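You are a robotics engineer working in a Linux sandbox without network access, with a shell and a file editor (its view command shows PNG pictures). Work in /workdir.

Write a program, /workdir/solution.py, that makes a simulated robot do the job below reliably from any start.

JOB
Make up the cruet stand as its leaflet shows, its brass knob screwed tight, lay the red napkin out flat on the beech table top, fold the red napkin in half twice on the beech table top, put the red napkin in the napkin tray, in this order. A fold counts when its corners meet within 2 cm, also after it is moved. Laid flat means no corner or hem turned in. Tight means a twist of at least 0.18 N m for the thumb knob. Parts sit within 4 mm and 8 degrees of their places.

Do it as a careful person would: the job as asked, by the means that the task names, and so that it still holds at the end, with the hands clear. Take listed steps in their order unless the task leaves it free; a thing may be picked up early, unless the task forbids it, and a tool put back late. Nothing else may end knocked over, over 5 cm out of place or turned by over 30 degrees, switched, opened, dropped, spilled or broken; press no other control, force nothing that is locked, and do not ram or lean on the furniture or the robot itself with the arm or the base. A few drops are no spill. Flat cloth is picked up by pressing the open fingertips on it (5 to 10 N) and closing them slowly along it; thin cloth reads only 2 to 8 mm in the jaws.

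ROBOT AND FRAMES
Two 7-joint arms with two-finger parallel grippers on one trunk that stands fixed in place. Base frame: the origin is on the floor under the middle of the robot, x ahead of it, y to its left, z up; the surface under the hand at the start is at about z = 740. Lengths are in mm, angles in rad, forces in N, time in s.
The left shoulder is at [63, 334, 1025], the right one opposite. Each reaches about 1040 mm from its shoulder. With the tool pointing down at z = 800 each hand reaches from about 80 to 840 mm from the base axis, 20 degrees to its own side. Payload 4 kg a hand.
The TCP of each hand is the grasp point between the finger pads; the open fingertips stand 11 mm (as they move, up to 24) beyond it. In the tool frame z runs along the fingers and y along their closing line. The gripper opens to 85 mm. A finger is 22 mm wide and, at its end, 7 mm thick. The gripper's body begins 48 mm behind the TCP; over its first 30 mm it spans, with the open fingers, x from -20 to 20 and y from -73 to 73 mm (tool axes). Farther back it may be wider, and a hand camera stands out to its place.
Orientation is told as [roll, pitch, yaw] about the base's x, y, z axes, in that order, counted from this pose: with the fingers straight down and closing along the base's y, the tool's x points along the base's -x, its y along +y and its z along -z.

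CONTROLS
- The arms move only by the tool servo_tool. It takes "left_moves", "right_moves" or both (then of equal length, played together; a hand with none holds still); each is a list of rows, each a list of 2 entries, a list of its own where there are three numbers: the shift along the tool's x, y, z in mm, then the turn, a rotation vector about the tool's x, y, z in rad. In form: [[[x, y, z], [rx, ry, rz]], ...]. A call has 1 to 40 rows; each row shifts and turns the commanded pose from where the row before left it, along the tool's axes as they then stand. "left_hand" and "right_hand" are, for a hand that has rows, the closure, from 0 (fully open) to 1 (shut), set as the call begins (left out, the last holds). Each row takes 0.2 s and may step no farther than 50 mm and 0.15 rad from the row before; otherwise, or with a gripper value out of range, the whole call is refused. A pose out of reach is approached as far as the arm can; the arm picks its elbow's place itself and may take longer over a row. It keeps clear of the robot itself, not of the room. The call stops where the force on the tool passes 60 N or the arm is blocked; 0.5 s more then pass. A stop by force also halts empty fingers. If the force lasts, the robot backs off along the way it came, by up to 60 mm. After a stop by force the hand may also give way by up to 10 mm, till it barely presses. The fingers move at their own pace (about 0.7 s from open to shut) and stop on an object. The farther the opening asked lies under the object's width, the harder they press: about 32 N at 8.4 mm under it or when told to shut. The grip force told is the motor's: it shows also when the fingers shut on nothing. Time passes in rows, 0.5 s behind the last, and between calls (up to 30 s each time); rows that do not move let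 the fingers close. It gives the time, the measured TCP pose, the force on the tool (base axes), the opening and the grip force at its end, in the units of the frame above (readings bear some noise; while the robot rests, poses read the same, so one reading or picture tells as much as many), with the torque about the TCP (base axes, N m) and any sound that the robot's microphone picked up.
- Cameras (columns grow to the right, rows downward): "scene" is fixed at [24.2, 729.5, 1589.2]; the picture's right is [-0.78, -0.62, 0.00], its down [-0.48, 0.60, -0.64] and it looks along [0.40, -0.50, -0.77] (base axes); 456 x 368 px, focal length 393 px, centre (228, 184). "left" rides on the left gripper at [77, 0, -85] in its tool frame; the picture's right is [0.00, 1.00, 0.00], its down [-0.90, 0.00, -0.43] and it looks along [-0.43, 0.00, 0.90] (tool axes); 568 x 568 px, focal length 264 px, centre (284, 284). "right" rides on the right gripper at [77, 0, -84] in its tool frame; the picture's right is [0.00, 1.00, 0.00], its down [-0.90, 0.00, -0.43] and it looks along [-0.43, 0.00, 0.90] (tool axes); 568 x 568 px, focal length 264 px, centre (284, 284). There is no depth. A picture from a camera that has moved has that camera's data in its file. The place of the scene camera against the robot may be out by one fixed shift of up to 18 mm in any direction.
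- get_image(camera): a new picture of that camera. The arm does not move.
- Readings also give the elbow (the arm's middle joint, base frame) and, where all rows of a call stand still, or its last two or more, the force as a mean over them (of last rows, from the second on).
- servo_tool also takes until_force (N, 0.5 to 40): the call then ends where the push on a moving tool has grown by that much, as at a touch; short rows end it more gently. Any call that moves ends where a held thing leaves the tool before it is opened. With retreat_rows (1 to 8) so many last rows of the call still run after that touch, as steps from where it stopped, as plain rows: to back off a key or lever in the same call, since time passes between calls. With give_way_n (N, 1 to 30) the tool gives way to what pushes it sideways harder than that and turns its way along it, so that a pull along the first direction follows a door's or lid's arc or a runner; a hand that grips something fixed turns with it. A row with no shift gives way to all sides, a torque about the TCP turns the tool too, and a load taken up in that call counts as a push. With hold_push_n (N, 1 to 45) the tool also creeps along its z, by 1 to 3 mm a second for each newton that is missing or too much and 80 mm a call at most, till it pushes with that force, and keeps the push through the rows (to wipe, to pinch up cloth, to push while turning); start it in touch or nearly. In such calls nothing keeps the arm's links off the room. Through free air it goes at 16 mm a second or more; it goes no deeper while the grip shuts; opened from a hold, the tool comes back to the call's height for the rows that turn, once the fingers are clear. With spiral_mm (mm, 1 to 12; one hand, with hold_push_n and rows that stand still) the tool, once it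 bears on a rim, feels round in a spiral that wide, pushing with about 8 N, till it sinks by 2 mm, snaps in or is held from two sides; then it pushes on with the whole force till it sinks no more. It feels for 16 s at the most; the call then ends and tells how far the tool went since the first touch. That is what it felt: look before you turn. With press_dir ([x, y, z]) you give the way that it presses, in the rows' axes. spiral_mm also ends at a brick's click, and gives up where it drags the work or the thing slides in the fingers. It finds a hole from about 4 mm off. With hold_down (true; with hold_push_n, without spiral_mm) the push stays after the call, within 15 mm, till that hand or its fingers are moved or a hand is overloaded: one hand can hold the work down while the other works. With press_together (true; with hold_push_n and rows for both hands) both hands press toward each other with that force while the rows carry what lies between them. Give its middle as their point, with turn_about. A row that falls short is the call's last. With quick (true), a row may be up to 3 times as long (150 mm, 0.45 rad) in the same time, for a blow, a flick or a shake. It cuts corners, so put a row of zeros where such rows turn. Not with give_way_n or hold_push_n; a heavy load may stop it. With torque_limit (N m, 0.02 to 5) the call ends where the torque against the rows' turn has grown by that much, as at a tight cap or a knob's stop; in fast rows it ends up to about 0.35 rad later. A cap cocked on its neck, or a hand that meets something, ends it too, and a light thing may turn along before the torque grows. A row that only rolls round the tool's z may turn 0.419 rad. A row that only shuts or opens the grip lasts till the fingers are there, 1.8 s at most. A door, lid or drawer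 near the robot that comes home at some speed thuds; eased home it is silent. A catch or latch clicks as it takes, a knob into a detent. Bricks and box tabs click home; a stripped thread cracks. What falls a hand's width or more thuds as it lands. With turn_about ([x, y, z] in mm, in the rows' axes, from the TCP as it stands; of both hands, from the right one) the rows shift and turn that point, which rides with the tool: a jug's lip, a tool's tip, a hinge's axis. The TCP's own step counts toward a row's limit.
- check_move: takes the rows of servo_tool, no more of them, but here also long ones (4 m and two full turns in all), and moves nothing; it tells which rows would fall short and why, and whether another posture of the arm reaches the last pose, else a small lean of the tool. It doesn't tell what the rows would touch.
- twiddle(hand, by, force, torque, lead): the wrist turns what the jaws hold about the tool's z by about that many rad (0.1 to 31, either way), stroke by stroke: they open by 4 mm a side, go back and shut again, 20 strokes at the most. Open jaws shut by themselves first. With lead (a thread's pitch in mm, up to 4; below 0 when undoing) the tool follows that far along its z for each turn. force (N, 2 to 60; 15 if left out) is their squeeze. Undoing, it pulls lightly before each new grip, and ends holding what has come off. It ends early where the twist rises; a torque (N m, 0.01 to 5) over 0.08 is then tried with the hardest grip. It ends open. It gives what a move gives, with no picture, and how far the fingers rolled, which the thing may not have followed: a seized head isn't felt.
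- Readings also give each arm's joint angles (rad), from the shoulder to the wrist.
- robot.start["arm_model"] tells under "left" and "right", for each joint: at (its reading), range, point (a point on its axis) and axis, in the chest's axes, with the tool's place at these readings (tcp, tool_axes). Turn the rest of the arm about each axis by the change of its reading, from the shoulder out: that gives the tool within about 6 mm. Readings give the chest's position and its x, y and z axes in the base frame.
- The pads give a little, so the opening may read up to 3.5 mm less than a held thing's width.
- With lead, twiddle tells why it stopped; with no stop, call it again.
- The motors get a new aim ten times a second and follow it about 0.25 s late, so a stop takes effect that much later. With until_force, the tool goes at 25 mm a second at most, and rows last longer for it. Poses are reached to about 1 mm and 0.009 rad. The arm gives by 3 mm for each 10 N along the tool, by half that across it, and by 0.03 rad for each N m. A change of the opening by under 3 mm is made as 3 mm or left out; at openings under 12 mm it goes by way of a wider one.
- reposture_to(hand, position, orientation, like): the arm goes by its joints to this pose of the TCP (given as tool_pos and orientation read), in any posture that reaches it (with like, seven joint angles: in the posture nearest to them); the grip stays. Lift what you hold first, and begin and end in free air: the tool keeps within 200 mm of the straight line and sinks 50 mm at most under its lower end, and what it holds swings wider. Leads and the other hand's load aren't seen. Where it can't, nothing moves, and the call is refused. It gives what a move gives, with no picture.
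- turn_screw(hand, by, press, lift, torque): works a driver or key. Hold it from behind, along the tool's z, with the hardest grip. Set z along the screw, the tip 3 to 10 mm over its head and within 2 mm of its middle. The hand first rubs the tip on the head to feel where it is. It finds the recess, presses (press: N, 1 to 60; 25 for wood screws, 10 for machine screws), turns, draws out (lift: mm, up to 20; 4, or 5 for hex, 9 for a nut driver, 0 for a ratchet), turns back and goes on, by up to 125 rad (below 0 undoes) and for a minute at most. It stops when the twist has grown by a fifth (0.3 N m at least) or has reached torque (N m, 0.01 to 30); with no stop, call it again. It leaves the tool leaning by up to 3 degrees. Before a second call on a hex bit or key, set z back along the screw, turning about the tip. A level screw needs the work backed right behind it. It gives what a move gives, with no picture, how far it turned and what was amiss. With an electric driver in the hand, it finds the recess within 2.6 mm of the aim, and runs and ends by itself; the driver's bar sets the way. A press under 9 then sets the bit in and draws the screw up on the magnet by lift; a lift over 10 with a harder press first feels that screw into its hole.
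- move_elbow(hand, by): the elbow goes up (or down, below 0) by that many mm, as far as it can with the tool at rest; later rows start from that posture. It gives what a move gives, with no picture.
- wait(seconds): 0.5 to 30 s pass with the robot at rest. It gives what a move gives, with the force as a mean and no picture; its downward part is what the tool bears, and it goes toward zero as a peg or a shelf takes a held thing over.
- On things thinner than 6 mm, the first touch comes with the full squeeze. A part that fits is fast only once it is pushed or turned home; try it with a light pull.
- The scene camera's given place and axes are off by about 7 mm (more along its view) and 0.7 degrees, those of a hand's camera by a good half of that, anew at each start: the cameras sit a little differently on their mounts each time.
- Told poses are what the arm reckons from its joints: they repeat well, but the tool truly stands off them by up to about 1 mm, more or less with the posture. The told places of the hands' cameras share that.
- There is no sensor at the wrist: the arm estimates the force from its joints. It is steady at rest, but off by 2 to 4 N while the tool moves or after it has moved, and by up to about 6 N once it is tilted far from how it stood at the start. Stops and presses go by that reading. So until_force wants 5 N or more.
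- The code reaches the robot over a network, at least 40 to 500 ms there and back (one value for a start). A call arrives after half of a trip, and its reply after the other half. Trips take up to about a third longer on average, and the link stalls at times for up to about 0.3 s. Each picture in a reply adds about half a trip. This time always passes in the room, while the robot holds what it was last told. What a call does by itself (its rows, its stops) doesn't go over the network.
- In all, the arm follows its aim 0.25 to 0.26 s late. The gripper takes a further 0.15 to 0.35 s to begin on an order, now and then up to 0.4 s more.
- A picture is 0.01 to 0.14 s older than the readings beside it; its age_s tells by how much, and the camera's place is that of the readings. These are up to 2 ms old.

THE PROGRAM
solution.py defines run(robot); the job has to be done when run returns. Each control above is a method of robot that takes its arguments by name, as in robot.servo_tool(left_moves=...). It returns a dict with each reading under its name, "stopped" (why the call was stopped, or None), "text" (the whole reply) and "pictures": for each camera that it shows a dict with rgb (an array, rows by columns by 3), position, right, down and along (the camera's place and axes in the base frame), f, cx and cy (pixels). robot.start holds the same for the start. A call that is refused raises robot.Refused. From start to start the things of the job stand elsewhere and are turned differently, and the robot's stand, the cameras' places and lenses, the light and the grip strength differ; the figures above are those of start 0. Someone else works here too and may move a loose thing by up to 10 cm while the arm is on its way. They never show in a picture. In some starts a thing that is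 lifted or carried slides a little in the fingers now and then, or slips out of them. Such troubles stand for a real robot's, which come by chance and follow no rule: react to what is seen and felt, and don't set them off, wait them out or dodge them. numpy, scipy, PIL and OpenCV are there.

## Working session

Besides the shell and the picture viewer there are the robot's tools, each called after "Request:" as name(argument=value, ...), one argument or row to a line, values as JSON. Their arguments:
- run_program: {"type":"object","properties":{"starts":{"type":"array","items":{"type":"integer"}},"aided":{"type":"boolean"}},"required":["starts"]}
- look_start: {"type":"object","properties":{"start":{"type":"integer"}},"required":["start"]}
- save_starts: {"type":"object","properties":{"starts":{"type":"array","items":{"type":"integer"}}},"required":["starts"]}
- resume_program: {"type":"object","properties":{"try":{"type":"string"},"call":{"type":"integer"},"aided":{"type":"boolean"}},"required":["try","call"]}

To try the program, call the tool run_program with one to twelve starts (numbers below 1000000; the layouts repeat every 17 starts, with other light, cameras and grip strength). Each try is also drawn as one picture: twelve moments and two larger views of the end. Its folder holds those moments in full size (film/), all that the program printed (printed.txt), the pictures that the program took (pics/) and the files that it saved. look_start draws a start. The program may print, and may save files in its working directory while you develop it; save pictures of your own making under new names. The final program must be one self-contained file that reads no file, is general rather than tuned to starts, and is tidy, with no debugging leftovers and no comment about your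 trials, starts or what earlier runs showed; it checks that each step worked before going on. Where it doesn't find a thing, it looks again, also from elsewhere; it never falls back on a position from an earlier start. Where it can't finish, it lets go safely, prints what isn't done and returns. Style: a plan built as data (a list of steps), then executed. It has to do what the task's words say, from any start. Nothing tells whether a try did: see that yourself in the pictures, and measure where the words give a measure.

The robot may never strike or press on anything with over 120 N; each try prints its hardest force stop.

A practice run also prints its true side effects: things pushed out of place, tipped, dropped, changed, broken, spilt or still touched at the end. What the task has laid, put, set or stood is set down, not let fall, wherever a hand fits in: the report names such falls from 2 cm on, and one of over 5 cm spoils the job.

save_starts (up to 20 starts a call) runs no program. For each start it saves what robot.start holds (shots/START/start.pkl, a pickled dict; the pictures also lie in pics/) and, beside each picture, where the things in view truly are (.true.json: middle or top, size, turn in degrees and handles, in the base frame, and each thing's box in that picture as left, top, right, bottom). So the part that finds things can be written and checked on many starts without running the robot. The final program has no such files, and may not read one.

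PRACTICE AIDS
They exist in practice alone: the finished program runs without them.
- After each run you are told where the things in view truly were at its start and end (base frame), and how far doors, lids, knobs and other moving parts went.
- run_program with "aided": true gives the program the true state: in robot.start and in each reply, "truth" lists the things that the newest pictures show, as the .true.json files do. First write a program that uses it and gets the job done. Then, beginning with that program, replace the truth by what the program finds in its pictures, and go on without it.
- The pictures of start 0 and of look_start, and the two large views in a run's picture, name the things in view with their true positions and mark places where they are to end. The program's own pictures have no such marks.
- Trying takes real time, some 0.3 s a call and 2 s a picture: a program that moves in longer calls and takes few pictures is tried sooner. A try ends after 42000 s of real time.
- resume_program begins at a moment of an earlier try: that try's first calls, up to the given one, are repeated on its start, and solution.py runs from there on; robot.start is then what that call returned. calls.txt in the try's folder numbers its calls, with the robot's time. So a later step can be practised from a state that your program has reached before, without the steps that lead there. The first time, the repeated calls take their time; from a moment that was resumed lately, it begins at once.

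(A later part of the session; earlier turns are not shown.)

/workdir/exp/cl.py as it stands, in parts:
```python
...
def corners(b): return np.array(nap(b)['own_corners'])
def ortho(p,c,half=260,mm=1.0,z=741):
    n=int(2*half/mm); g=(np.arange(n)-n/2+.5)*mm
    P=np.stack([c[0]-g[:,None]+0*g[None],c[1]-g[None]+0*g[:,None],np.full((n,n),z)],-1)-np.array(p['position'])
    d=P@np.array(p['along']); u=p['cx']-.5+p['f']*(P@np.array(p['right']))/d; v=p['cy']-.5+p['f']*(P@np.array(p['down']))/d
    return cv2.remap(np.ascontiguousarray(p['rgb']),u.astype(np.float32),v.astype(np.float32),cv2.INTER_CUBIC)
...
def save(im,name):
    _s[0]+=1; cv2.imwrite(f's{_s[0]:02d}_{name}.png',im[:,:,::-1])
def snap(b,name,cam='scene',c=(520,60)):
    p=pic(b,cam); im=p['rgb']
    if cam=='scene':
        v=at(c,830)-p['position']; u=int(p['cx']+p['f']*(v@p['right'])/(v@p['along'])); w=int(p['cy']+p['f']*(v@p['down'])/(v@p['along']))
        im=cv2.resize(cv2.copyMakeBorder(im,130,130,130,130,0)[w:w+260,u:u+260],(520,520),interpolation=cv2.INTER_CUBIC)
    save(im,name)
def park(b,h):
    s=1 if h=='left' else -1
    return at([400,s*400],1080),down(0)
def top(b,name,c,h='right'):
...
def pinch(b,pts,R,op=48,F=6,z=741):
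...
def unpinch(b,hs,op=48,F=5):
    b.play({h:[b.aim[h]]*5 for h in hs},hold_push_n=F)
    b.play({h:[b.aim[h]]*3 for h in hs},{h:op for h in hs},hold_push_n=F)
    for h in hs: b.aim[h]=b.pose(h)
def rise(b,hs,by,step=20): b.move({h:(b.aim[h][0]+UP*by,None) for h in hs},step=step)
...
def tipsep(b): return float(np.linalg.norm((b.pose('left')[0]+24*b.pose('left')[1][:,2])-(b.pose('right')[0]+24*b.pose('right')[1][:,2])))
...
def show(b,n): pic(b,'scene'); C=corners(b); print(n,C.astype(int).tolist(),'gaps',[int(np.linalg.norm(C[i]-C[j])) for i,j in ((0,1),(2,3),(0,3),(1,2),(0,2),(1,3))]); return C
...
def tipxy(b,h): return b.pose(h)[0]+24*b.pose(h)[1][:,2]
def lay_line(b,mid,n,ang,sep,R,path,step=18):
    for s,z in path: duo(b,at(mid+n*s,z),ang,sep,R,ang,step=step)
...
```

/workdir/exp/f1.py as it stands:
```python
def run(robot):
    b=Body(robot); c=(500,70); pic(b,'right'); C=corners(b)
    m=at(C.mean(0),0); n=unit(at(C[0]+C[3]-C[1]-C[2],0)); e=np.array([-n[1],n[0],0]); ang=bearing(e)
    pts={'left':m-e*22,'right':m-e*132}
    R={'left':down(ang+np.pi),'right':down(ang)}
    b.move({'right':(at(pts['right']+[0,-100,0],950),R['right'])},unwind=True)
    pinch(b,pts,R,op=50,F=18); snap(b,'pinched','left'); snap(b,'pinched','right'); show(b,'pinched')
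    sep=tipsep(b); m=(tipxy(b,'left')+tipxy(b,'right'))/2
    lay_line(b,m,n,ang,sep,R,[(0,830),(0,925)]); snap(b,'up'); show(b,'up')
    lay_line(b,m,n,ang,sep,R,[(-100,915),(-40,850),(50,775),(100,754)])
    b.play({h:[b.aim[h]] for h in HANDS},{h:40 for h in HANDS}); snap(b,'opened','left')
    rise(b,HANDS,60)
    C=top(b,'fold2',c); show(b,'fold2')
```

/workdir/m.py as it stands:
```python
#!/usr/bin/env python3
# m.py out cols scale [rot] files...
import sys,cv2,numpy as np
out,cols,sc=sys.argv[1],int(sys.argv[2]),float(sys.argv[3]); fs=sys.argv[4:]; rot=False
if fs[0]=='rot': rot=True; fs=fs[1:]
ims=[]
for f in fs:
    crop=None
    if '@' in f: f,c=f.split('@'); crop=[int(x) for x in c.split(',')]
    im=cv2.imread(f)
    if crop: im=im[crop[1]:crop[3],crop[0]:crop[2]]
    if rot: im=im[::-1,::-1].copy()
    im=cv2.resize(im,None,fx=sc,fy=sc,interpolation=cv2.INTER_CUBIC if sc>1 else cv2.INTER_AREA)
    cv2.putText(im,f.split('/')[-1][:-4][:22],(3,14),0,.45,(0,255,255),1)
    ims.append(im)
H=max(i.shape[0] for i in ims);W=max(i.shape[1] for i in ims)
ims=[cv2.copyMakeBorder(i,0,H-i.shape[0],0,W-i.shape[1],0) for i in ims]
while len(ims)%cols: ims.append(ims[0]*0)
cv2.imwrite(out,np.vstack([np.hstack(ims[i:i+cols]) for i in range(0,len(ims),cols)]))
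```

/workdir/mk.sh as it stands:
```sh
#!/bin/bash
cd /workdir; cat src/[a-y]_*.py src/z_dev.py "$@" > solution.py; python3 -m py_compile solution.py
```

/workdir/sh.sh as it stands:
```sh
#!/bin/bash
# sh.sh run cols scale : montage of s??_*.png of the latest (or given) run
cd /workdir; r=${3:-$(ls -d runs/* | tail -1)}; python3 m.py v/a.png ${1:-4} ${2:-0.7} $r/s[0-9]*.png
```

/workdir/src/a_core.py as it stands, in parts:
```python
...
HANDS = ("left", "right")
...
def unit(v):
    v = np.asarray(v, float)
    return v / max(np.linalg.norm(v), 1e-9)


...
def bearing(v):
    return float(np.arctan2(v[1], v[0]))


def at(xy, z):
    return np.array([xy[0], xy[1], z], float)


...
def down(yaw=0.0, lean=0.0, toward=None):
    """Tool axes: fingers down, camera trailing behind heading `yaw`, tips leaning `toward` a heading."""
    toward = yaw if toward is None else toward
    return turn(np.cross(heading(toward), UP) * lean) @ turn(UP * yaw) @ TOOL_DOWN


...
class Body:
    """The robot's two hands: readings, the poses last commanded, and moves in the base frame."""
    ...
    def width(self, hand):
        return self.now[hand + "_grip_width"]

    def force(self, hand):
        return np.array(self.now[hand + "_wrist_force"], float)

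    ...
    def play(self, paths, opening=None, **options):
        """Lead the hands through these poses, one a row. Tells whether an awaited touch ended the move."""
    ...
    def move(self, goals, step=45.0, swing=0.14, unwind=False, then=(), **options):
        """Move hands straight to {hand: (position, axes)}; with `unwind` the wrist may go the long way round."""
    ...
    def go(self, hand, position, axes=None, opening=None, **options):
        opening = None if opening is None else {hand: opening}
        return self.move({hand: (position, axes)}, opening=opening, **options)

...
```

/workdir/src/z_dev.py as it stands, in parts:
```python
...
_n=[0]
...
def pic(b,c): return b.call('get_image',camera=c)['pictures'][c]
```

Request:
resume_program(
  try="033_start0",
  call=182,
  aided=true,
)

```text
start 0: the program ran to its end; ended at 491 s after 28 calls; force stops 0; side effects: none; picture: runs/035_start0/film.png
truly, at the start (base frame, mm): cruet stand middle [625.0, 358.0, 803.0], turned -108.0 degrees; handle post middle [487.0, 543.0, 796.0], turned -90.0 degrees; salt shaker middle [344.0, 370.0, 778.0], turned -42.0 degrees; pepper shaker middle [376.0, 288.0, 778.0], turned 62.0 degrees; sesame oil cruet middle [481.0, 378.0, 784.0], turned -110.0 degrees; rice vinegar cruet middle [376.0, 443.0, 784.0], turned -11.0 degrees; thumb knob middle [441.0, 585.0, 751.0], turned -153.0 degrees; red napkin middle [765.0, -213.0, 770.0], its own corners [[749.0, -84.0, 759.0], [663.0, -251.0, 756.0], [801.0, -341.0, 757.0], [862.0, -172.0, 757.0]], 32% lying open; beech table top top [648.0, 100.0, 740.0], turned -90.0 degrees; napkin tray top [458.0, -220.0, 745.0], turned -90.0 degrees; napkin tray middle [458.0, -220.0, 754.0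], turned -90.0 degrees; peg board middle [457.0, 543.0, 755.0], turned -90.0 degrees; leaflet middle [848.0, 332.0, 873.0], turned -89.0 degrees
truly, at the end (base frame, mm): cruet stand middle [625.0, 358.0, 803.0], turned -108.0 degrees; salt shaker middle [344.0, 370.0, 778.0], turned -42.0 degrees; pepper shaker middle [376.0, 288.0, 778.0], turned 62.0 degrees; sesame oil cruet middle [481.0, 378.0, 784.0], turned -110.0 degrees; rice vinegar cruet middle [376.0, 443.0, 784.0], turned -11.0 degrees; thumb knob middle [441.0, 585.0, 751.0], turned -153.0 degrees; red napkin middle [522.0, 59.0, 749.0], its own corners [[469.0, 159.0, 745.0], [449.0, 146.0, 746.0], [404.0, 32.0, 742.0], [425.0, 78.0, 741.0]], 29% lying open; beech table top top [648.0, 100.0, 740.0], turned -90.0 degrees; napkin tray top [458.0, -220.0, 745.0], turned -90.0 degrees; peg board middle [457.0, 543.0, 755.0], turned -90.0 degrees; napkin tray middle [458.0, -220.0, 754.0], turned -90.0 degrees
pinched [('left', 2.0), ('right', 3.6)]
pinched [[629, 158, 741], [352, 150, 749], [330, 136, 741], [634, 137, 741]] gaps [277, 304, 21, 27, 299, 282]
up [[492, 148, 784], [479, 146, 786], [472, 74, 741], [513, 89, 753]] gaps [13, 45, 69, 85, 87, 74]
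fold2 call 27 open 0.29 [[469, 159, 745], [449, 146, 746], [404, 32, 742], [425, 78, 741]] sides [92, 23, 122, 50] diag [142, 72]
fold2 [[469, 159, 745], [449, 146, 746], [404, 32, 742], [425, 78, 741]] gaps [23, 50, 92, 122, 142, 72]
```

```bash
cd /workdir; ./sh.sh 3 0.7
```

```text
(no output)
```

View /workdir/v/a.png

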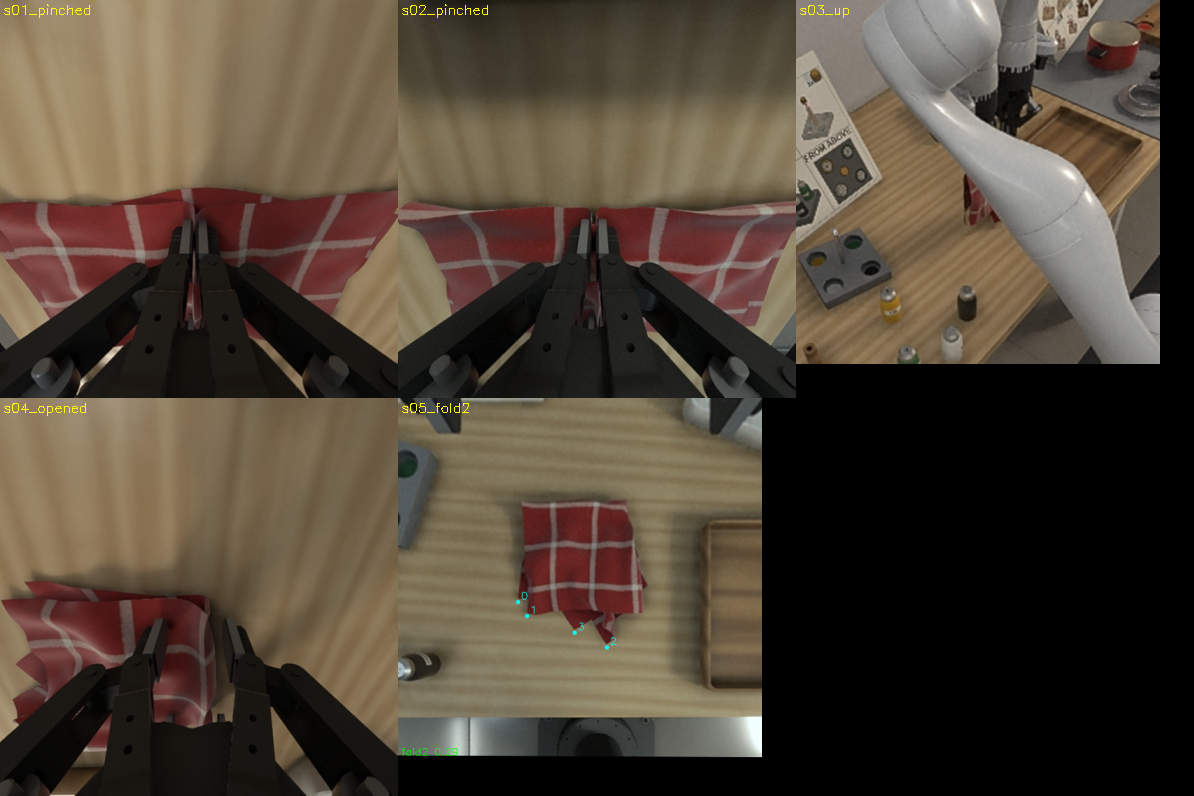

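```bash
cd /workdir; cat > exp/f2.py <<'E'
def run(robot):
    b=Body(robot); c=(500,70); pic(b,'right'); C=corners(b); t0=_time.time()
    b.move({'right':park(b,'right')})
    h='left'; R=down(-np.pi/2)
    for name,op,F,dx in (('far',50,8,-14),('near',70,8,14),('mid',85,8,0)):
        C0=corners(b); m=C0.mean(0)
        x={'far':min(C0[0,0],C0[3,0]),'near':max(C0[1,0],C0[2,0]),'mid':m[0]}[name]+dx
        p=at([x,m[1]-30],0)
        pinch(b,{h:p},{h:R},op=op,F=F); q=pic(b,h); C=corners(b); save(q['rgb'][170:420,134:434],f'{name}_{op}_{F}_w{b.width(h)}')
        print(name,op,F,'moved',(C-C0).astype(int).tolist())
        rise(b,[h],50); q=pic(b,h); save(q['rgb'][170:420,134:434],f'{name}_up'); print('   up',(corners(b)-C0).astype(int).tolist())
        rise(b,[h],-47)
        unpinch(b,[h],op,F); rise(b,[h],20); q=pic(b,h); C=corners(b); print('   after',(C-C0).astype(int).tolist()); save(q['rgb'][170:420,134:434],f'{name}_after')
    print(_time.time()-t0)
E
./mk.sh exp/cl.py exp/f2.py
```

```text
(no output)
```

Request:
resume_program(
  try="033_start0",
  call=182,
  aided=true,
)

```text
start 0: the program ran to its end; ended at 503 s after 43 calls; force stops 0; side effects: none; picture: runs/036_start0/film.png
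truly, at the start (base frame, mm): cruet stand middle [625.0, 358.0, 803.0], turned -108.0 degrees; handle post middle [487.0, 543.0, 796.0], turned -90.0 degrees; salt shaker middle [344.0, 370.0, 778.0], turned -42.0 degrees; pepper shaker middle [376.0, 288.0, 778.0], turned 62.0 degrees; sesame oil cruet middle [481.0, 378.0, 784.0], turned -110.0 degrees; rice vinegar cruet middle [376.0, 443.0, 784.0], turned -11.0 degrees; thumb knob middle [441.0, 585.0, 751.0], turned -153.0 degrees; red napkin middle [765.0, -213.0, 770.0], its own corners [[749.0, -84.0, 759.0], [663.0, -251.0, 756.0], [801.0, -341.0, 757.0], [862.0, -172.0, 757.0]], 32% lying open; beech table top top [648.0, 100.0, 740.0], turned -90.0 degrees; napkin tray top [458.0, -220.0, 745.0], turned -90.0 degrees; napkin tray middle [458.0, -220.0, 754.0], turned -90.0 degrees; peg board middle [457.0, 543.0, 755.0], turned -90.0 degrees; leaflet middle [848.0, 332.0, 873.0], turned -89.0 degrees
truly, at the end (base frame, mm): cruet stand middle [625.0, 358.0, 803.0], turned -108.0 degrees; handle post middle [487.0, 543.0, 796.0], turned -90.0 degrees; salt shaker middle [344.0, 370.0, 778.0], turned -42.0 degrees; pepper shaker middle [376.0, 288.0, 778.0], turned 62.0 degrees; sesame oil cruet middle [481.0, 378.0, 784.0], turned -110.0 degrees; rice vinegar cruet middle [376.0, 443.0, 784.0], turned -11.0 degrees; thumb knob middle [441.0, 585.0, 751.0], turned -153.0 degrees; red napkin middle [505.0, 100.0, 746.0], its own corners [[611.0, 196.0, 752.0], [429.0, 162.0, 759.0], [368.0, 172.0, 741.0], [605.0, 198.0, 741.0]], 44% lying open; beech table top top [648.0, 100.0, 740.0], turned -90.0 degrees; napkin tray top [458.0, -220.0, 745.0], turned -90.0 degrees; splash collar middle [423.0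, -515.0, 753.0], turned -90.0 degrees; napkin tray middle [458.0, -220.0, 754.0], turned -90.0 degrees; leaflet middle [848.0, 332.0, 873.0], turned -89.0 degrees; peg board middle [457.0, 543.0, 755.0], turned -90.0 degrees; linen basket middle [764.0, -214.0, 758.0], turned -111.0 degrees; enamel pot middle [598.0, -635.0, 781.0], turned -90.0 degrees
pinched [('left', 2.3)]
far 50 8 moved [[-12, -6, 5], [42, 10, 0], [28, 2, 0], [7, -16, 13]]
   up [[-29, -5, 46], [50, 11, 0], [28, 1, 0], [24, 0, 2]]
   after [[-53, -3, 29], [54, 12, 0], [28, 1, 0], [1, 17, 0]]
pinched [('left', 4.0)]
near 70 8 moved [[9, 10, 2], [16, -33, 24], [40, 0, -1], [-2, 5, 0]]
   up [[6, 11, 2], [15, -32, 71], [44, 3, 40], [-6, 6, 0]]
   after [[12, 9, 2], [15, -13, 12], [7, 0, 4], [-3, 5, 0]]
pinched [('left', 4.0)]
mid 85 8 moved [[-2, 32, -24], [67, -2, 4], [41, 28, -3], [-41, 27, 1]]
   up [[-23, 42, -31], [65, 16, 3], [62, 40, -3], [-63, 38, 0]]
   after [[4, 35, -20], [29, 11, -2], [12, 24, -4], [-33, 31, 0]]
265.3492076396942
```

```bash
cd /workdir; ./sh.sh 3 1
```

```text
(no output)
```

View /workdir/v/a.png

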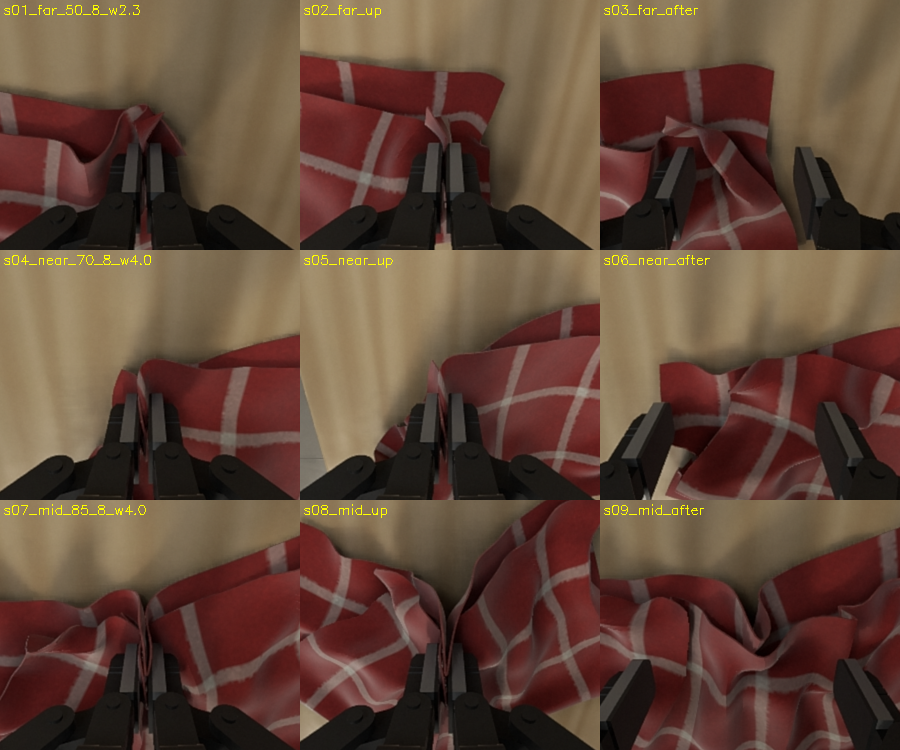

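```bash
cd /workdir; sed -i 's/op=50,F=18/op=78,F=9/; s/{h:40 for h in HANDS}); snap/{h:64 for h in HANDS}); snap/; s/\[(0,830),(0,925)\]/[(0,830),(0,905)]/; s/(-100,915),(-40,850),(50,775),(100,754)/(-100,895),(-50,840),(30,775),(85,754)/' exp/f1.py; ./mk.sh exp/cl.py exp/f1.py
```

```text
(no output)
```

Request:
resume_program(
  try="033_start0",
  call=182,
  aided=true,
)

```text
start 0: the program ran to its end; ended at 486 s after 28 calls; force stops 0; side effects: none; picture: runs/037_start0/film.png
truly, at the start (base frame, mm): cruet stand middle [625.0, 358.0, 803.0], turned -108.0 degrees; handle post middle [487.0, 543.0, 796.0], turned -90.0 degrees; salt shaker middle [344.0, 370.0, 778.0], turned -42.0 degrees; pepper shaker middle [376.0, 288.0, 778.0], turned 62.0 degrees; sesame oil cruet middle [481.0, 378.0, 784.0], turned -110.0 degrees; rice vinegar cruet middle [376.0, 443.0, 784.0], turned -11.0 degrees; thumb knob middle [441.0, 585.0, 751.0], turned -153.0 degrees; red napkin middle [765.0, -213.0, 770.0], its own corners [[749.0, -84.0, 759.0], [663.0, -251.0, 756.0], [801.0, -341.0, 757.0], [862.0, -172.0, 757.0]], 32% lying open; beech table top top [648.0, 100.0, 740.0], turned -90.0 degrees; napkin tray top [458.0, -220.0, 745.0], turned -90.0 degrees; napkin tray middle [458.0, -220.0, 754.0], turned -90.0 degrees; peg board middle [457.0, 543.0, 755.0], turned -90.0 degrees; leaflet middle [848.0, 332.0, 873.0], turned -89.0 degrees
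truly, at the end (base frame, mm): cruet stand middle [625.0, 358.0, 803.0], turned -108.0 degrees; handle post middle [487.0, 543.0, 796.0], turned -90.0 degrees; salt shaker middle [344.0, 370.0, 778.0], turned -42.0 degrees; pepper shaker middle [376.0, 288.0, 778.0], turned 62.0 degrees; sesame oil cruet middle [481.0, 378.0, 784.0], turned -110.0 degrees; rice vinegar cruet middle [376.0, 443.0, 784.0], turned -11.0 degrees; thumb knob middle [441.0, 585.0, 751.0], turned -153.0 degrees; red napkin middle [531.0, 72.0, 747.0], its own corners [[463.0, 137.0, 742.0], [455.0, 130.0, 750.0], [429.0, 135.0, 741.0], [461.0, 126.0, 742.0]], 26% lying open; beech table top top [648.0, 100.0, 740.0], turned -90.0 degrees; napkin tray top [458.0, -220.0, 745.0], turned -90.0 degrees; peg board middle [457.0, 543.0, 755.0], turned -90.0 degrees; napkin tray middle [458.0, -220.0, 754.0], turned -90.0 degrees
pinched [('left', 3.3), ('right', 2.6)]
pinched [[607, 161, 741], [373, 133, 750], [348, 135, 741], [611, 145, 741]] gaps [235, 263, 16, 26, 260, 238]
up [[489, 143, 778], [438, 124, 816], [477, 138, 762], [490, 139, 778]] gaps [66, 20, 4, 68, 20, 66]
fold2 call 27 open 0.26 [[463, 137, 742], [455, 130, 750], [429, 135, 741], [461, 126, 742]] sides [11, 13, 27, 33] diag [34, 10]
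fold2 [[463, 137, 742], [455, 130, 750], [429, 135, 741], [461, 126, 742]] gaps [13, 33, 11, 27, 34, 10]
```

```bash
cd /workdir; ./sh.sh 3 0.7
```

```text
(no output)
```

View /workdir/v/a.png

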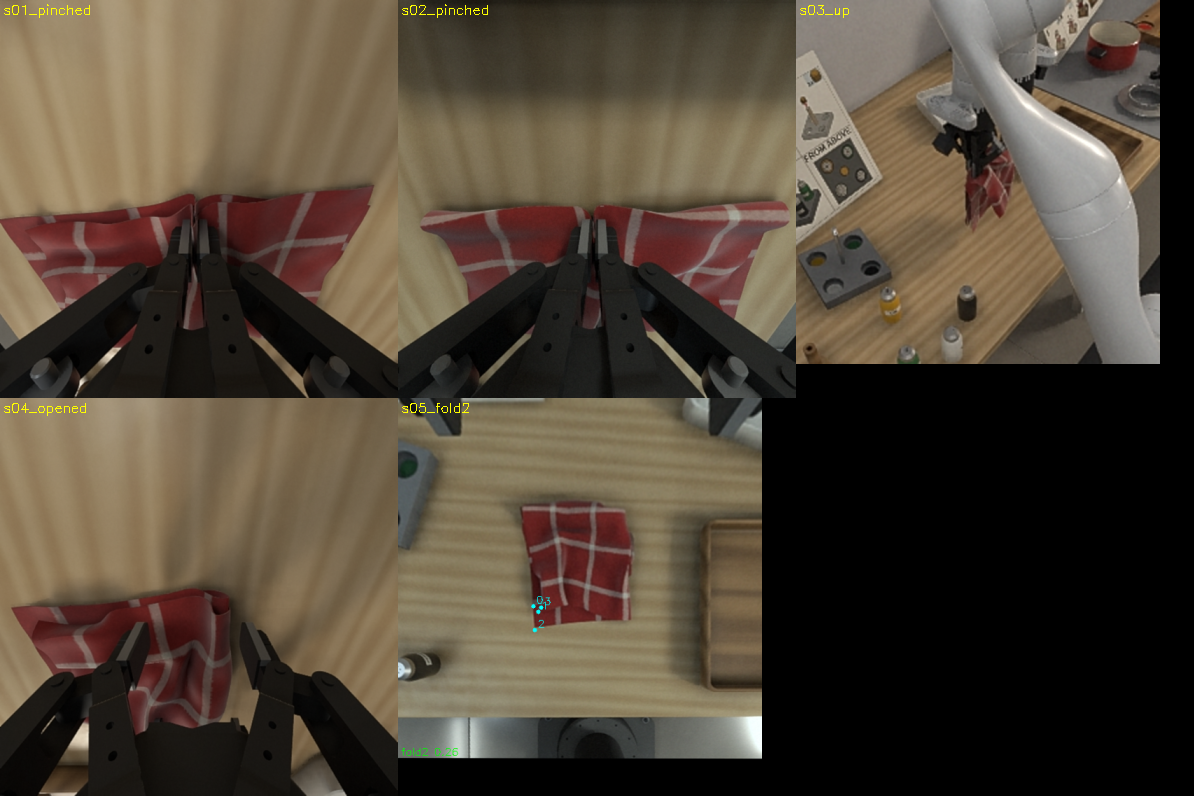

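```bash
cd /workdir
cat >> exp/cl.py <<'E'
def close_look(b,h,name,p,yaw=None,z=860,half=90):
    R=down(yaw if yaw is not None else 0.0); b.go(h,at(p,z),R,opening=85,unwind=True); q=pic(b,h)
    save(ortho(q,p,half,half/260),name); return q
E
cat > exp/f1.py <<'E'
def run(robot):
    b=Body(robot); c=(500,70); pic(b,'right'); C=corners(b)
    ml,mr=(C[0]+C[3])/2,(C[1]+C[2])/2; e=unit(at(ml-mr,0)); ang=bearing(e); n=np.array([-e[1],e[0],0])
    pts={'left':ml-e*20+n*8,'right':mr+e*20+n*8}
    R={'left':down(ang+np.pi),'right':down(ang+np.pi)}
    b.move({'right':(at(pts['right']+[0,-60,0],1000),R['right'])},unwind=True)
    pinch(b,pts,R); sep=tipsep(b); m=(tipxy(b,'left')+tipxy(b,'right'))/2
    snap(b,'pinched','left')
    lay_line(b,m,n,ang,sep,R,[(0,830),(60,920)]); show(b,'up')
    lay_line(b,m,n,ang,sep,R,[(100,915),(40,850),(-50,775),(-100,752)])
    b.play({h:[b.aim[h]] for h in HANDS},{h:40 for h in HANDS})
    rise(b,HANDS,60)
    C=top(b,'fold1',c); show(b,'fold1')
    b.move({'right':park(b,'right')})
    close_look(b,'left','hem',C.mean(0),-np.pi/2); print(_n[0])
E
./mk.sh exp/cl.py exp/f1.py
```

```text
(no output)
```

Request:
resume_program(
  try="028_start0",
  call=159,
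  aided=true,
)

```text
start 0: the program ran to its end; ended at 437 s after 25 calls; force stops 0; side effects: none; picture: runs/038_start0/film.png
truly, at the start (base frame, mm): cruet stand middle [625.0, 358.0, 803.0], turned -108.0 degrees; handle post middle [487.0, 543.0, 796.0], turned -90.0 degrees; salt shaker middle [344.0, 370.0, 778.0], turned -42.0 degrees; pepper shaker middle [376.0, 288.0, 778.0], turned 62.0 degrees; sesame oil cruet middle [481.0, 378.0, 784.0], turned -110.0 degrees; rice vinegar cruet middle [376.0, 443.0, 784.0], turned -11.0 degrees; thumb knob middle [441.0, 585.0, 751.0], turned -153.0 degrees; red napkin middle [765.0, -213.0, 770.0], its own corners [[749.0, -84.0, 759.0], [663.0, -251.0, 756.0], [801.0, -341.0, 757.0], [862.0, -172.0, 757.0]], 32% lying open; beech table top top [648.0, 100.0, 740.0], turned -90.0 degrees; napkin tray top [458.0, -220.0, 745.0], turned -90.0 degrees; napkin tray middle [458.0, -220.0, 754.0], turned -90.0 degrees; peg board middle [457.0, 543.0, 755.0], turned -90.0 degrees; leaflet middle [848.0, 332.0, 873.0], turned -89.0 degrees
truly, at the end (base frame, mm): cruet stand middle [625.0, 358.0, 803.0], turned -108.0 degrees; handle post middle [487.0, 543.0, 796.0], turned -90.0 degrees; salt shaker middle [344.0, 370.0, 778.0], turned -42.0 degrees; pepper shaker middle [376.0, 288.0, 778.0], turned 62.0 degrees; sesame oil cruet middle [481.0, 378.0, 784.0], turned -110.0 degrees; rice vinegar cruet middle [376.0, 443.0, 784.0], turned -11.0 degrees; thumb knob middle [441.0, 585.0, 751.0], turned -153.0 degrees; red napkin middle [481.0, 88.0, 742.0], its own corners [[655.0, 147.0, 741.0], [338.0, 163.0, 750.0], [315.0, 160.0, 741.0], [635.0, 172.0, 741.0]], 54% lying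 open; beech table top top [648.0, 100.0, 740.0], turned -90.0 degrees; napkin tray top [458.0, -220.0, 745.0], turned -90.0 degrees; splash collar middle [423.0, -515.0, 753.0], turned -90.0 degrees; napkin tray middle [458.0, -220.0, 754.0], turned -90.0 degrees; leaflet middle [848.0, 332.0, 873.0], turned -89.0 degrees; peg board middle [457.0, 543.0, 755.0], turned -90.0 degrees; enamel pot middle [598.0, -635.0, 781.0], turned -90.0 degrees; pot ring middle [413.0, -680.0, 747.0], turned -90.0 degrees
pinched [('left', 2.3), ('right', 2.3)]
up [[655, 182, 794], [339, 190, 777], [315, 186, 776], [626, 165, 763]] gaps [316, 311, 45, 24, 340, 288]
fold1 call 21 open 0.54 [[655, 147, 741], [338, 163, 750], [315, 160, 741], [635, 172, 741]] sides [32, 317, 24, 320] diag [340, 297]
fold1 [[655, 147, 741], [338, 163, 750], [315, 160, 741], [635, 172, 741]] gaps [317, 320, 32, 24, 340, 297]
25
```

```bash
cd /workdir; ./sh.sh 3 0.8
```

```text
(no output)
```

View /workdir/v/a.png

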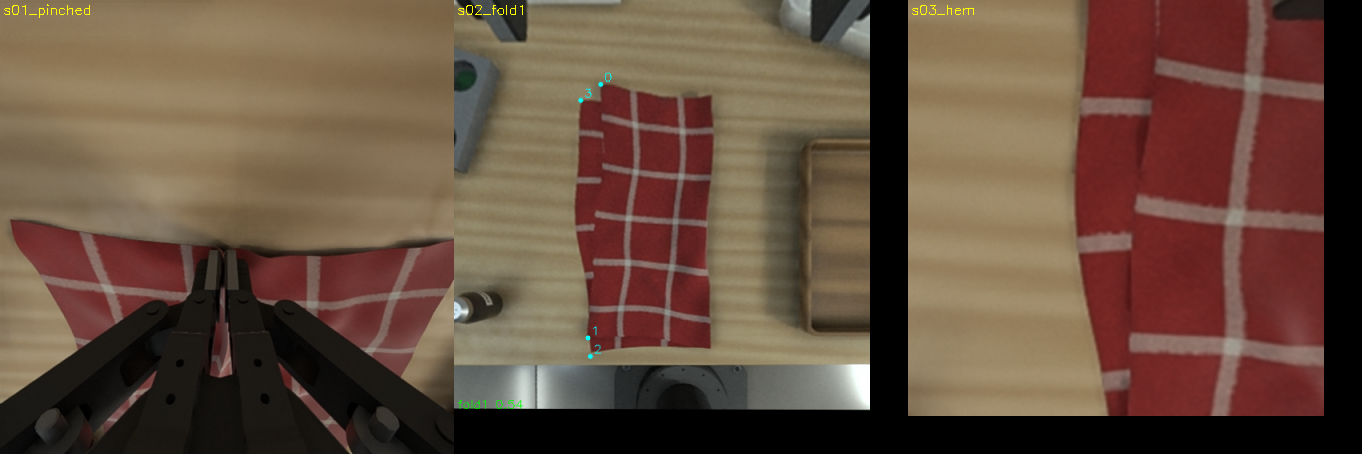

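```bash
cd /workdir; cat > exp/f1.py <<'E'
def run(robot):
    b=Body(robot); c=(500,70); pic(b,'right'); C=corners(b)
    m=at(C.mean(0),0); n=unit(at(C[0]+C[3]-C[1]-C[2],0)); e=np.array([-n[1],n[0],0]); ang=bearing(e)
    pts={'left':m-e*20,'right':m-e*132}
    R={'left':down(ang+np.pi),'right':down(ang)}
    b.move({'right':(at(pts['right']+[0,-100,0],950),R['right'])},unwind=True)
    b.go('left',at(pts['left']+e*30,880),R['left'],opening=56,unwind=True)
    pinch(b,{'right':pts['right']},R,op=56,F=8); snap(b,'A','left'); show(b,'A')
    rise(b,['right'],25); snap(b,'A25','left'); show(b,'A25')
    rise(b,['right'],25); snap(b,'A50','left'); show(b,'A50')
    rise(b,['right'],-30); snap(b,'A20','left'); show(b,'A20')
    pinch(b,{'left':pts['left']},R,op=56,F=8); snap(b,'B','left'); show(b,'B')
    sep=float(np.linalg.norm((tipxy(b,'left')-tipxy(b,'right'))[:2])); m=(tipxy(b,'left')+tipxy(b,'right'))/2
    lay_line(b,m,n,ang,sep,R,[(0,790)]); snap(b,'790','left'); show(b,'790')
    lay_line(b,m,n,ang,sep,R,[(0,830),(0,920)]); show(b,'up')
    lay_line(b,m,n,ang,sep,R,[(-100,915),(-40,850),(50,775),(100,754)])
    b.play({h:[b.aim[h]] for h in HANDS},{h:48 for h in HANDS}); snap(b,'opened','left')
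    rise(b,HANDS,60)
    C=top(b,'fold2',c); show(b,'fold2')
E
./mk.sh exp/cl.py exp/f1.py
```

```text
(no output)
```

Request:
resume_program(
  try="033_start0",
  call=182,
  aided=true,
)

```text
start 0: the program ran to its end; ended at 509 s after 47 calls; force stops 0; side effects: none; picture: runs/039_start0/film.png
truly, at the start (base frame, mm): cruet stand middle [625.0, 358.0, 803.0], turned -108.0 degrees; handle post middle [487.0, 543.0, 796.0], turned -90.0 degrees; salt shaker middle [344.0, 370.0, 778.0], turned -42.0 degrees; pepper shaker middle [376.0, 288.0, 778.0], turned 62.0 degrees; sesame oil cruet middle [481.0, 378.0, 784.0], turned -110.0 degrees; rice vinegar cruet middle [376.0, 443.0, 784.0], turned -11.0 degrees; thumb knob middle [441.0, 585.0, 751.0], turned -153.0 degrees; red napkin middle [765.0, -213.0, 770.0], its own corners [[749.0, -84.0, 759.0], [663.0, -251.0, 756.0], [801.0, -341.0, 757.0], [862.0, -172.0, 757.0]], 32% lying open; beech table top top [648.0, 100.0, 740.0], turned -90.0 degrees; napkin tray top [458.0, -220.0, 745.0], turned -90.0 degrees; napkin tray middle [458.0, -220.0, 754.0], turned -90.0 degrees; peg board middle [457.0, 543.0, 755.0], turned -90.0 degrees; leaflet middle [848.0, 332.0, 873.0], turned -89.0 degrees
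truly, at the end (base frame, mm): cruet stand middle [625.0, 358.0, 803.0], turned -108.0 degrees; handle post middle [487.0, 543.0, 796.0], turned -90.0 degrees; salt shaker middle [344.0, 370.0, 778.0], turned -42.0 degrees; pepper shaker middle [376.0, 288.0, 778.0], turned 62.0 degrees; sesame oil cruet middle [481.0, 378.0, 784.0], turned -110.0 degrees; rice vinegar cruet middle [376.0, 443.0, 784.0], turned -11.0 degrees; thumb knob middle [441.0, 585.0, 751.0], turned -153.0 degrees; red napkin middle [532.0, 73.0, 745.0], its own corners [[473.0, 156.0, 745.0], [467.0, 153.0, 755.0], [427.0, 137.0, 741.0], [464.0, 141.0, 741.0]], 29% lying open; beech table top top [648.0, 100.0, 740.0], turned -90.0 degrees; napkin tray top [458.0, -220.0, 745.0], turned -90.0 degrees; peg board middle [457.0, 543.0, 755.0], turned -90.0 degrees; napkin tray middle [458.0, -220.0, 754.0], turned -90.0 degrees
pinched [('right', 4.0)]
A [[640, 142, 741], [341, 138, 749], [326, 131, 741], [636, 131, 741]] gaps [299, 310, 11, 18, 314, 295]
A25 [[636, 139, 741], [342, 139, 749], [327, 133, 741], [631, 128, 741]] gaps [294, 304, 12, 18, 309, 289]
A50 [[627, 131, 741], [349, 136, 749], [333, 131, 741], [623, 121, 741]] gaps [278, 290, 10, 18, 294, 274]
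A20 [[634, 131, 741], [345, 137, 749], [331, 131, 741], [629, 120, 741]] gaps [289, 298, 12, 17, 303, 284]
pinched [('left', 3.3)]
B [[616, 150, 741], [374, 154, 750], [352, 151, 741], [614, 135, 741]] gaps [242, 262, 15, 23, 264, 240]
790 [[596, 158, 741], [381, 152, 749], [351, 145, 741], [595, 144, 741]] gaps [215, 244, 14, 31, 245, 214]
up [[483, 151, 792], [469, 152, 801], [472, 137, 758], [479, 143, 792]] gaps [16, 35, 8, 45, 38, 16]
fold2 call 46 open 0.29 [[473, 156, 745], [467, 153, 755], [427, 137, 741], [464, 141, 741]] sides [17, 12, 45, 37] diag [49, 18]
fold2 [[473, 156, 745], [467, 153, 755], [427, 137, 741], [464, 141, 741]] gaps [12, 37, 17, 45, 49, 18]
```

```bash
cd /workdir; ./sh.sh 4 0.6
```

```text
(no output)
```

View /workdir/v/a.png

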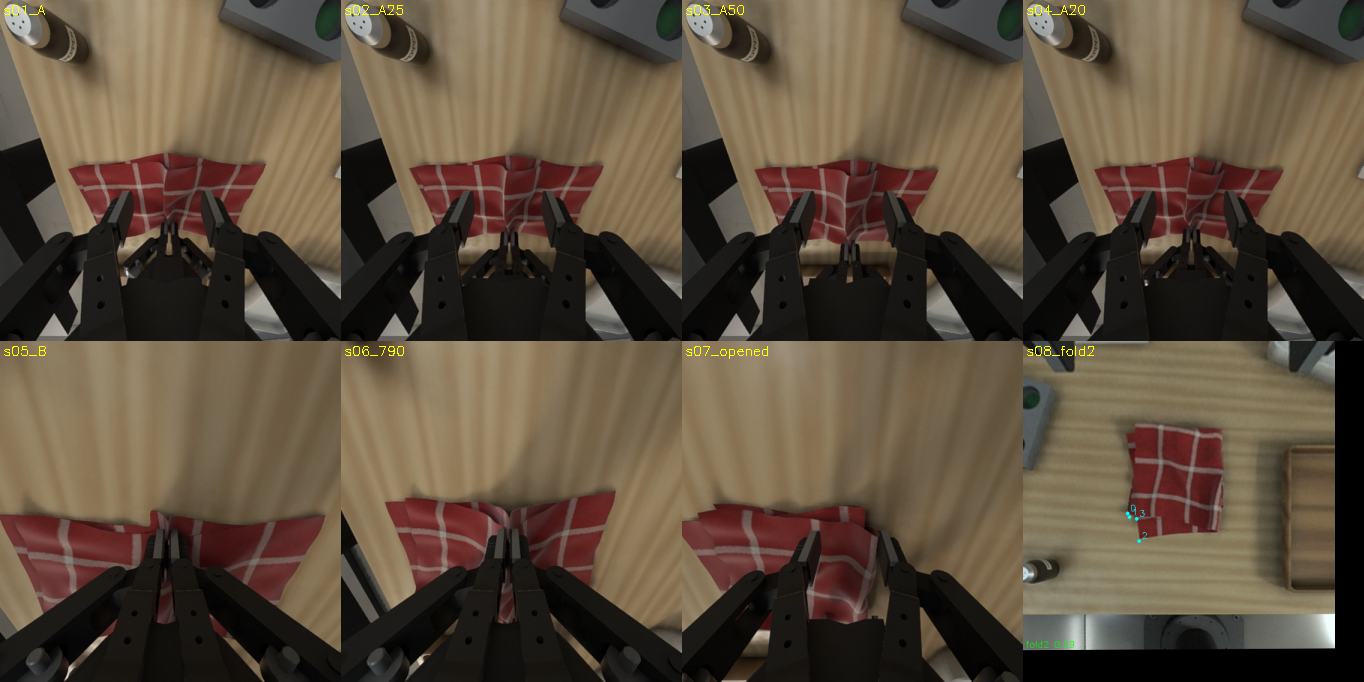

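```bash
cd /workdir
cat > exp/f2.py <<'E'
def gp(b,n):
    pic(b,'left'); C=corners(b); print(n,'0-3',(C[0]-C[3]).astype(int).tolist(),'1-2',(C[1]-C[2]).astype(int).tolist(),'x',C[:,0].astype(int).tolist(),'z',C[:,2].astype(int).tolist(),'F',np.round(b.force('left')-b.force('right')).tolist(),b.width('left'),b.width('right'))
def run(robot):
    b=Body(robot); c=(500,70); pic(b,'right'); C=corners(b)
    ml,mr=(C[0]+C[3])/2,(C[1]+C[2])/2; e=unit(at(ml-mr,0)); ang=bearing(e); n=np.array([-e[1],e[0],0])
    pts={'left':ml-e*13,'right':mr+e*13}
    R={'left':down(ang+np.pi),'right':down(ang+np.pi)}
    b.move({'right':(at(pts['right']+[0,-60,0],1000),R['right'])},unwind=True)
    pinch(b,pts,R,op=42); sep=tipsep(b); m=(tipxy(b,'left')+tipxy(b,'right'))/2; print(m,sep)
    snap(b,'pinched','left'); gp(b,'pinched')
    lay_line(b,m,n,ang,sep,R,[(0,800)]); gp(b,'800')
    lay_line(b,m,n,ang,sep,R,[(0,860)]); gp(b,'860')
    lay_line(b,m,n,ang,sep,R,[(60,920)]); gp(b,'up'); robot.wait(seconds=2); gp(b,'waited'); snap(b,'hang','right')
    for d in (-8,5,10,0):
        lay_line(b,m,n,ang,sep+d,R,[(60,920)]); gp(b,f'sep{d}')
    for i in range(3): lay_line(b,m+e*0,n,ang,sep,R,[(60,890),(60,920)],step=45)
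    gp(b,'shaken')
    lay_line(b,m,n,ang,sep,R,[(100,915),(40,850),(-50,775),(-100,752)]); gp(b,'laid')
    b.play({h:[b.aim[h]] for h in HANDS},{h:40 for h in HANDS})
    rise(b,HANDS,60)
    C=top(b,'fold1',c); gp(b,'fold1')
E
./mk.sh exp/cl.py exp/f2.py
```

```text
(no output)
```

Request:
resume_program(
  try="028_start0",
  call=159,
  aided=true,
)

```text
start 0: the program ran to its end; ended at 446 s after 47 calls; force stops 0; side effects: none; picture: runs/040_start0/film.png
truly, at the start (base frame, mm): cruet stand middle [625.0, 358.0, 803.0], turned -108.0 degrees; handle post middle [487.0, 543.0, 796.0], turned -90.0 degrees; salt shaker middle [344.0, 370.0, 778.0], turned -42.0 degrees; pepper shaker middle [376.0, 288.0, 778.0], turned 62.0 degrees; sesame oil cruet middle [481.0, 378.0, 784.0], turned -110.0 degrees; rice vinegar cruet middle [376.0, 443.0, 784.0], turned -11.0 degrees; thumb knob middle [441.0, 585.0, 751.0], turned -153.0 degrees; red napkin middle [765.0, -213.0, 770.0], its own corners [[749.0, -84.0, 759.0], [663.0, -251.0, 756.0], [801.0, -341.0, 757.0], [862.0, -172.0, 757.0]], 32% lying open; beech table top top [648.0, 100.0, 740.0], turned -90.0 degrees; napkin tray top [458.0, -220.0, 745.0], turned -90.0 degrees; napkin tray middle [458.0, -220.0, 754.0], turned -90.0 degrees; peg board middle [457.0, 543.0, 755.0], turned -90.0 degrees; leaflet middle [848.0, 332.0, 873.0], turned -89.0 degrees
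truly, at the end (base frame, mm): cruet stand middle [625.0, 358.0, 803.0], turned -108.0 degrees; handle post middle [487.0, 543.0, 796.0], turned -90.0 degrees; salt shaker middle [344.0, 370.0, 778.0], turned -42.0 degrees; pepper shaker middle [376.0, 288.0, 778.0], turned 62.0 degrees; sesame oil cruet middle [481.0, 378.0, 784.0], turned -110.0 degrees; rice vinegar cruet middle [376.0, 443.0, 784.0], turned -11.0 degrees; thumb knob middle [441.0, 585.0, 751.0], turned -153.0 degrees; red napkin middle [482.0, 78.0, 743.0], its own corners [[649.0, 155.0, 741.0], [333.0, 156.0, 746.0], [322.0, 150.0, 741.0], [637.0, 117.0, 741.0]], 51% lying open; beech table top top [648.0, 100.0, 740.0], turned -90.0 degrees; napkin tray top [458.0, -220.0, 745.0], turned -90.0 degrees; peg board middle [457.0, 543.0, 755.0], turned -90.0 degrees; napkin tray middle [458.0, -220.0, 754.0], turned -90.0 degrees
pinched [('left', 1.7), ('right', 2.0)]
[484.9341948  113.86188883 741.45042   ] 292.19036185336853
pinched 0-3 [9, 277, 0] 1-2 [11, 278, 8] x [651, 333, 322, 642] z [741, 749, 741, 741] F [1.0, 0.0, -1.0] 1.7 2.0
800 0-3 [0, 241, 0] 1-2 [4, 237, 7] x [644, 328, 324, 644] z [741, 748, 741, 741] F [-0.0, 0.0, -2.0] 1.7 2.0
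860 0-3 [0, 115, 0] 1-2 [7, 117, 7] x [643, 331, 324, 643] z [741, 748, 741, 741] F [1.0, -0.0, -1.0] 1.7 2.0
up 0-3 [11, 24, -4] 1-2 [10, 30, -2] x [648, 332, 322, 637] z [775, 778, 780, 779] F [-0.0, 2.0, 0.0] 1.7 2.0
waited 0-3 [12, 26, -3] 1-2 [10, 27, -1] x [648, 332, 322, 636] z [775, 778, 779, 778] F [-0.0, 2.0, 0.0] 1.7 2.0
sep-8 0-3 [13, 30, -4] 1-2 [11, 31, 0] x [648, 334, 323, 635] z [775, 779, 779, 779] F [-0.0, 2.0, -2.0] 1.7 2.0
sep5 0-3 [11, 18, -3] 1-2 [11, 6, 1] x [648, 332, 321, 637] z [775, 778, 777, 778] F [0.0, 0.0, -2.0] 1.7 2.0
sep10 0-3 [11, 19, -2] 1-2 [9, 7, 1] x [647, 330, 321, 636] z [775, 778, 777, 777] F [-0.0, 0.0, -2.0] 1.7 2.0
sep0 0-3 [13, 12, -3] 1-2 [12, 5, 1] x [648, 332, 320, 635] z [776, 778, 777, 779] F [2.0, 1.0, 1.0] 1.7 2.0
shaken 0-3 [11, 7, -2] 1-2 [11, 25, 0] x [647, 332, 321, 636] z [776, 779, 779, 778] F [2.0, -0.0, -2.0] 1.7 2.0
laid 0-3 [11, 38, 0] 1-2 [11, 6, 5] x [649, 333, 322, 638] z [741, 746, 741, 741] F [-1.0, 3.0, 0.0] 1.7 2.0
fold1 call 45 open 0.51 [[649, 155, 741], [333, 156, 746], [322, 150, 741], [637, 117, 741]] sides [39, 316, 13, 316] diag [327, 306]
fold1 0-3 [12, 38, 0] 1-2 [11, 6, 5] x [649, 333, 322, 637] z [741, 746, 741, 741] F [1.0, 2.0, -2.0] 39.6 85.1
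```

```bash
cd /workdir; ./sh.sh 3 0.8
```

```text
(no output)
```

View /workdir/v/a.png

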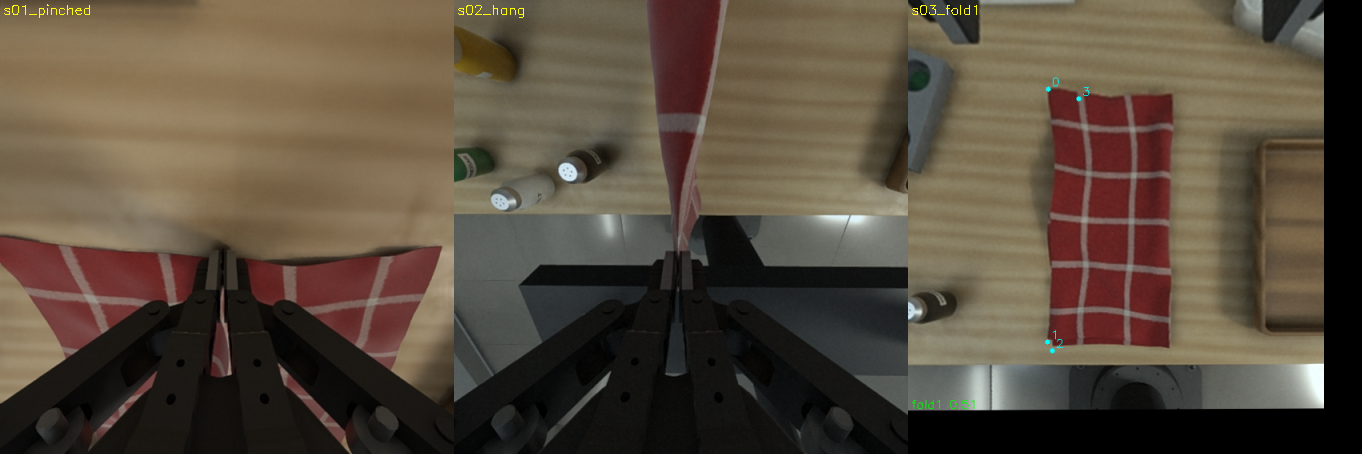

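```bash
cd /workdir; grep -h "open 0\.[89]" runs/02[3-8]*/printed.txt | cut -c1-175; python3 - <<'E'
import cv2
im=cv2.imread('runs/028_start0/s03_d13b.png')[90:460,50:420]
import glob
f=sorted(glob.glob('runs/024_start0/s[0-9]*.png')); print(f)
im2=cv2.imread(f[-1])[70:440,70:440]
import numpy as np
cv2.imwrite('v/a.png',cv2.resize(np.hstack([im,im2]),None,fx=1.8,fy=1.8,interpolation=cv2.INTER_CUBIC))
E
```

```text
begin call 4 open 0.84 [[645, 264, 741], [368, 227, 742], [372, -65, 741], [647, -43, 741]] sides [307, 279, 292, 275] diag [427, 388]
end call 31 open 0.95 [[672, 238, 741], [378, 204, 741], [346, -61, 741], [661, -79, 741]] sides [317, 295, 266, 315] diag [442, 400]
smooth call 12 open 0.97 [[662, 253, 741], [361, 230, 741], [332, -62, 741], [649, -60, 741]] sides [313, 301, 293, 317] diag [456, 408]
d13 call 12 open 0.96 [[656, 245, 741], [360, 233, 741], [342, -59, 741], [659, -69, 741]] sides [314, 296, 292, 317] diag [437, 424]
d02 call 23 open 0.94 [[671, 259, 741], [366, 237, 754], [339, -60, 741], [652, -57, 741]] sides [316, 306, 298, 313] diag [460, 410]
d13b call 34 open 0.97 [[643, 271, 741], [328, 265, 748], [323, -37, 741], [641, -44, 741]] sides [315, 315, 302, 318] diag [444, 439]
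['runs/024_start0/s01_begin.png', 'runs/024_start0/s02_pinched.png', 'runs/024_start0/s03_up.png', 'runs/024_start0/s04_taut.png', 'runs/024_start0/s05_far.png', 'runs/024_start0/s06_laid.png', 'runs/024_start0/s07_opened.png', 'runs/024_start0/s08_end.png']
```

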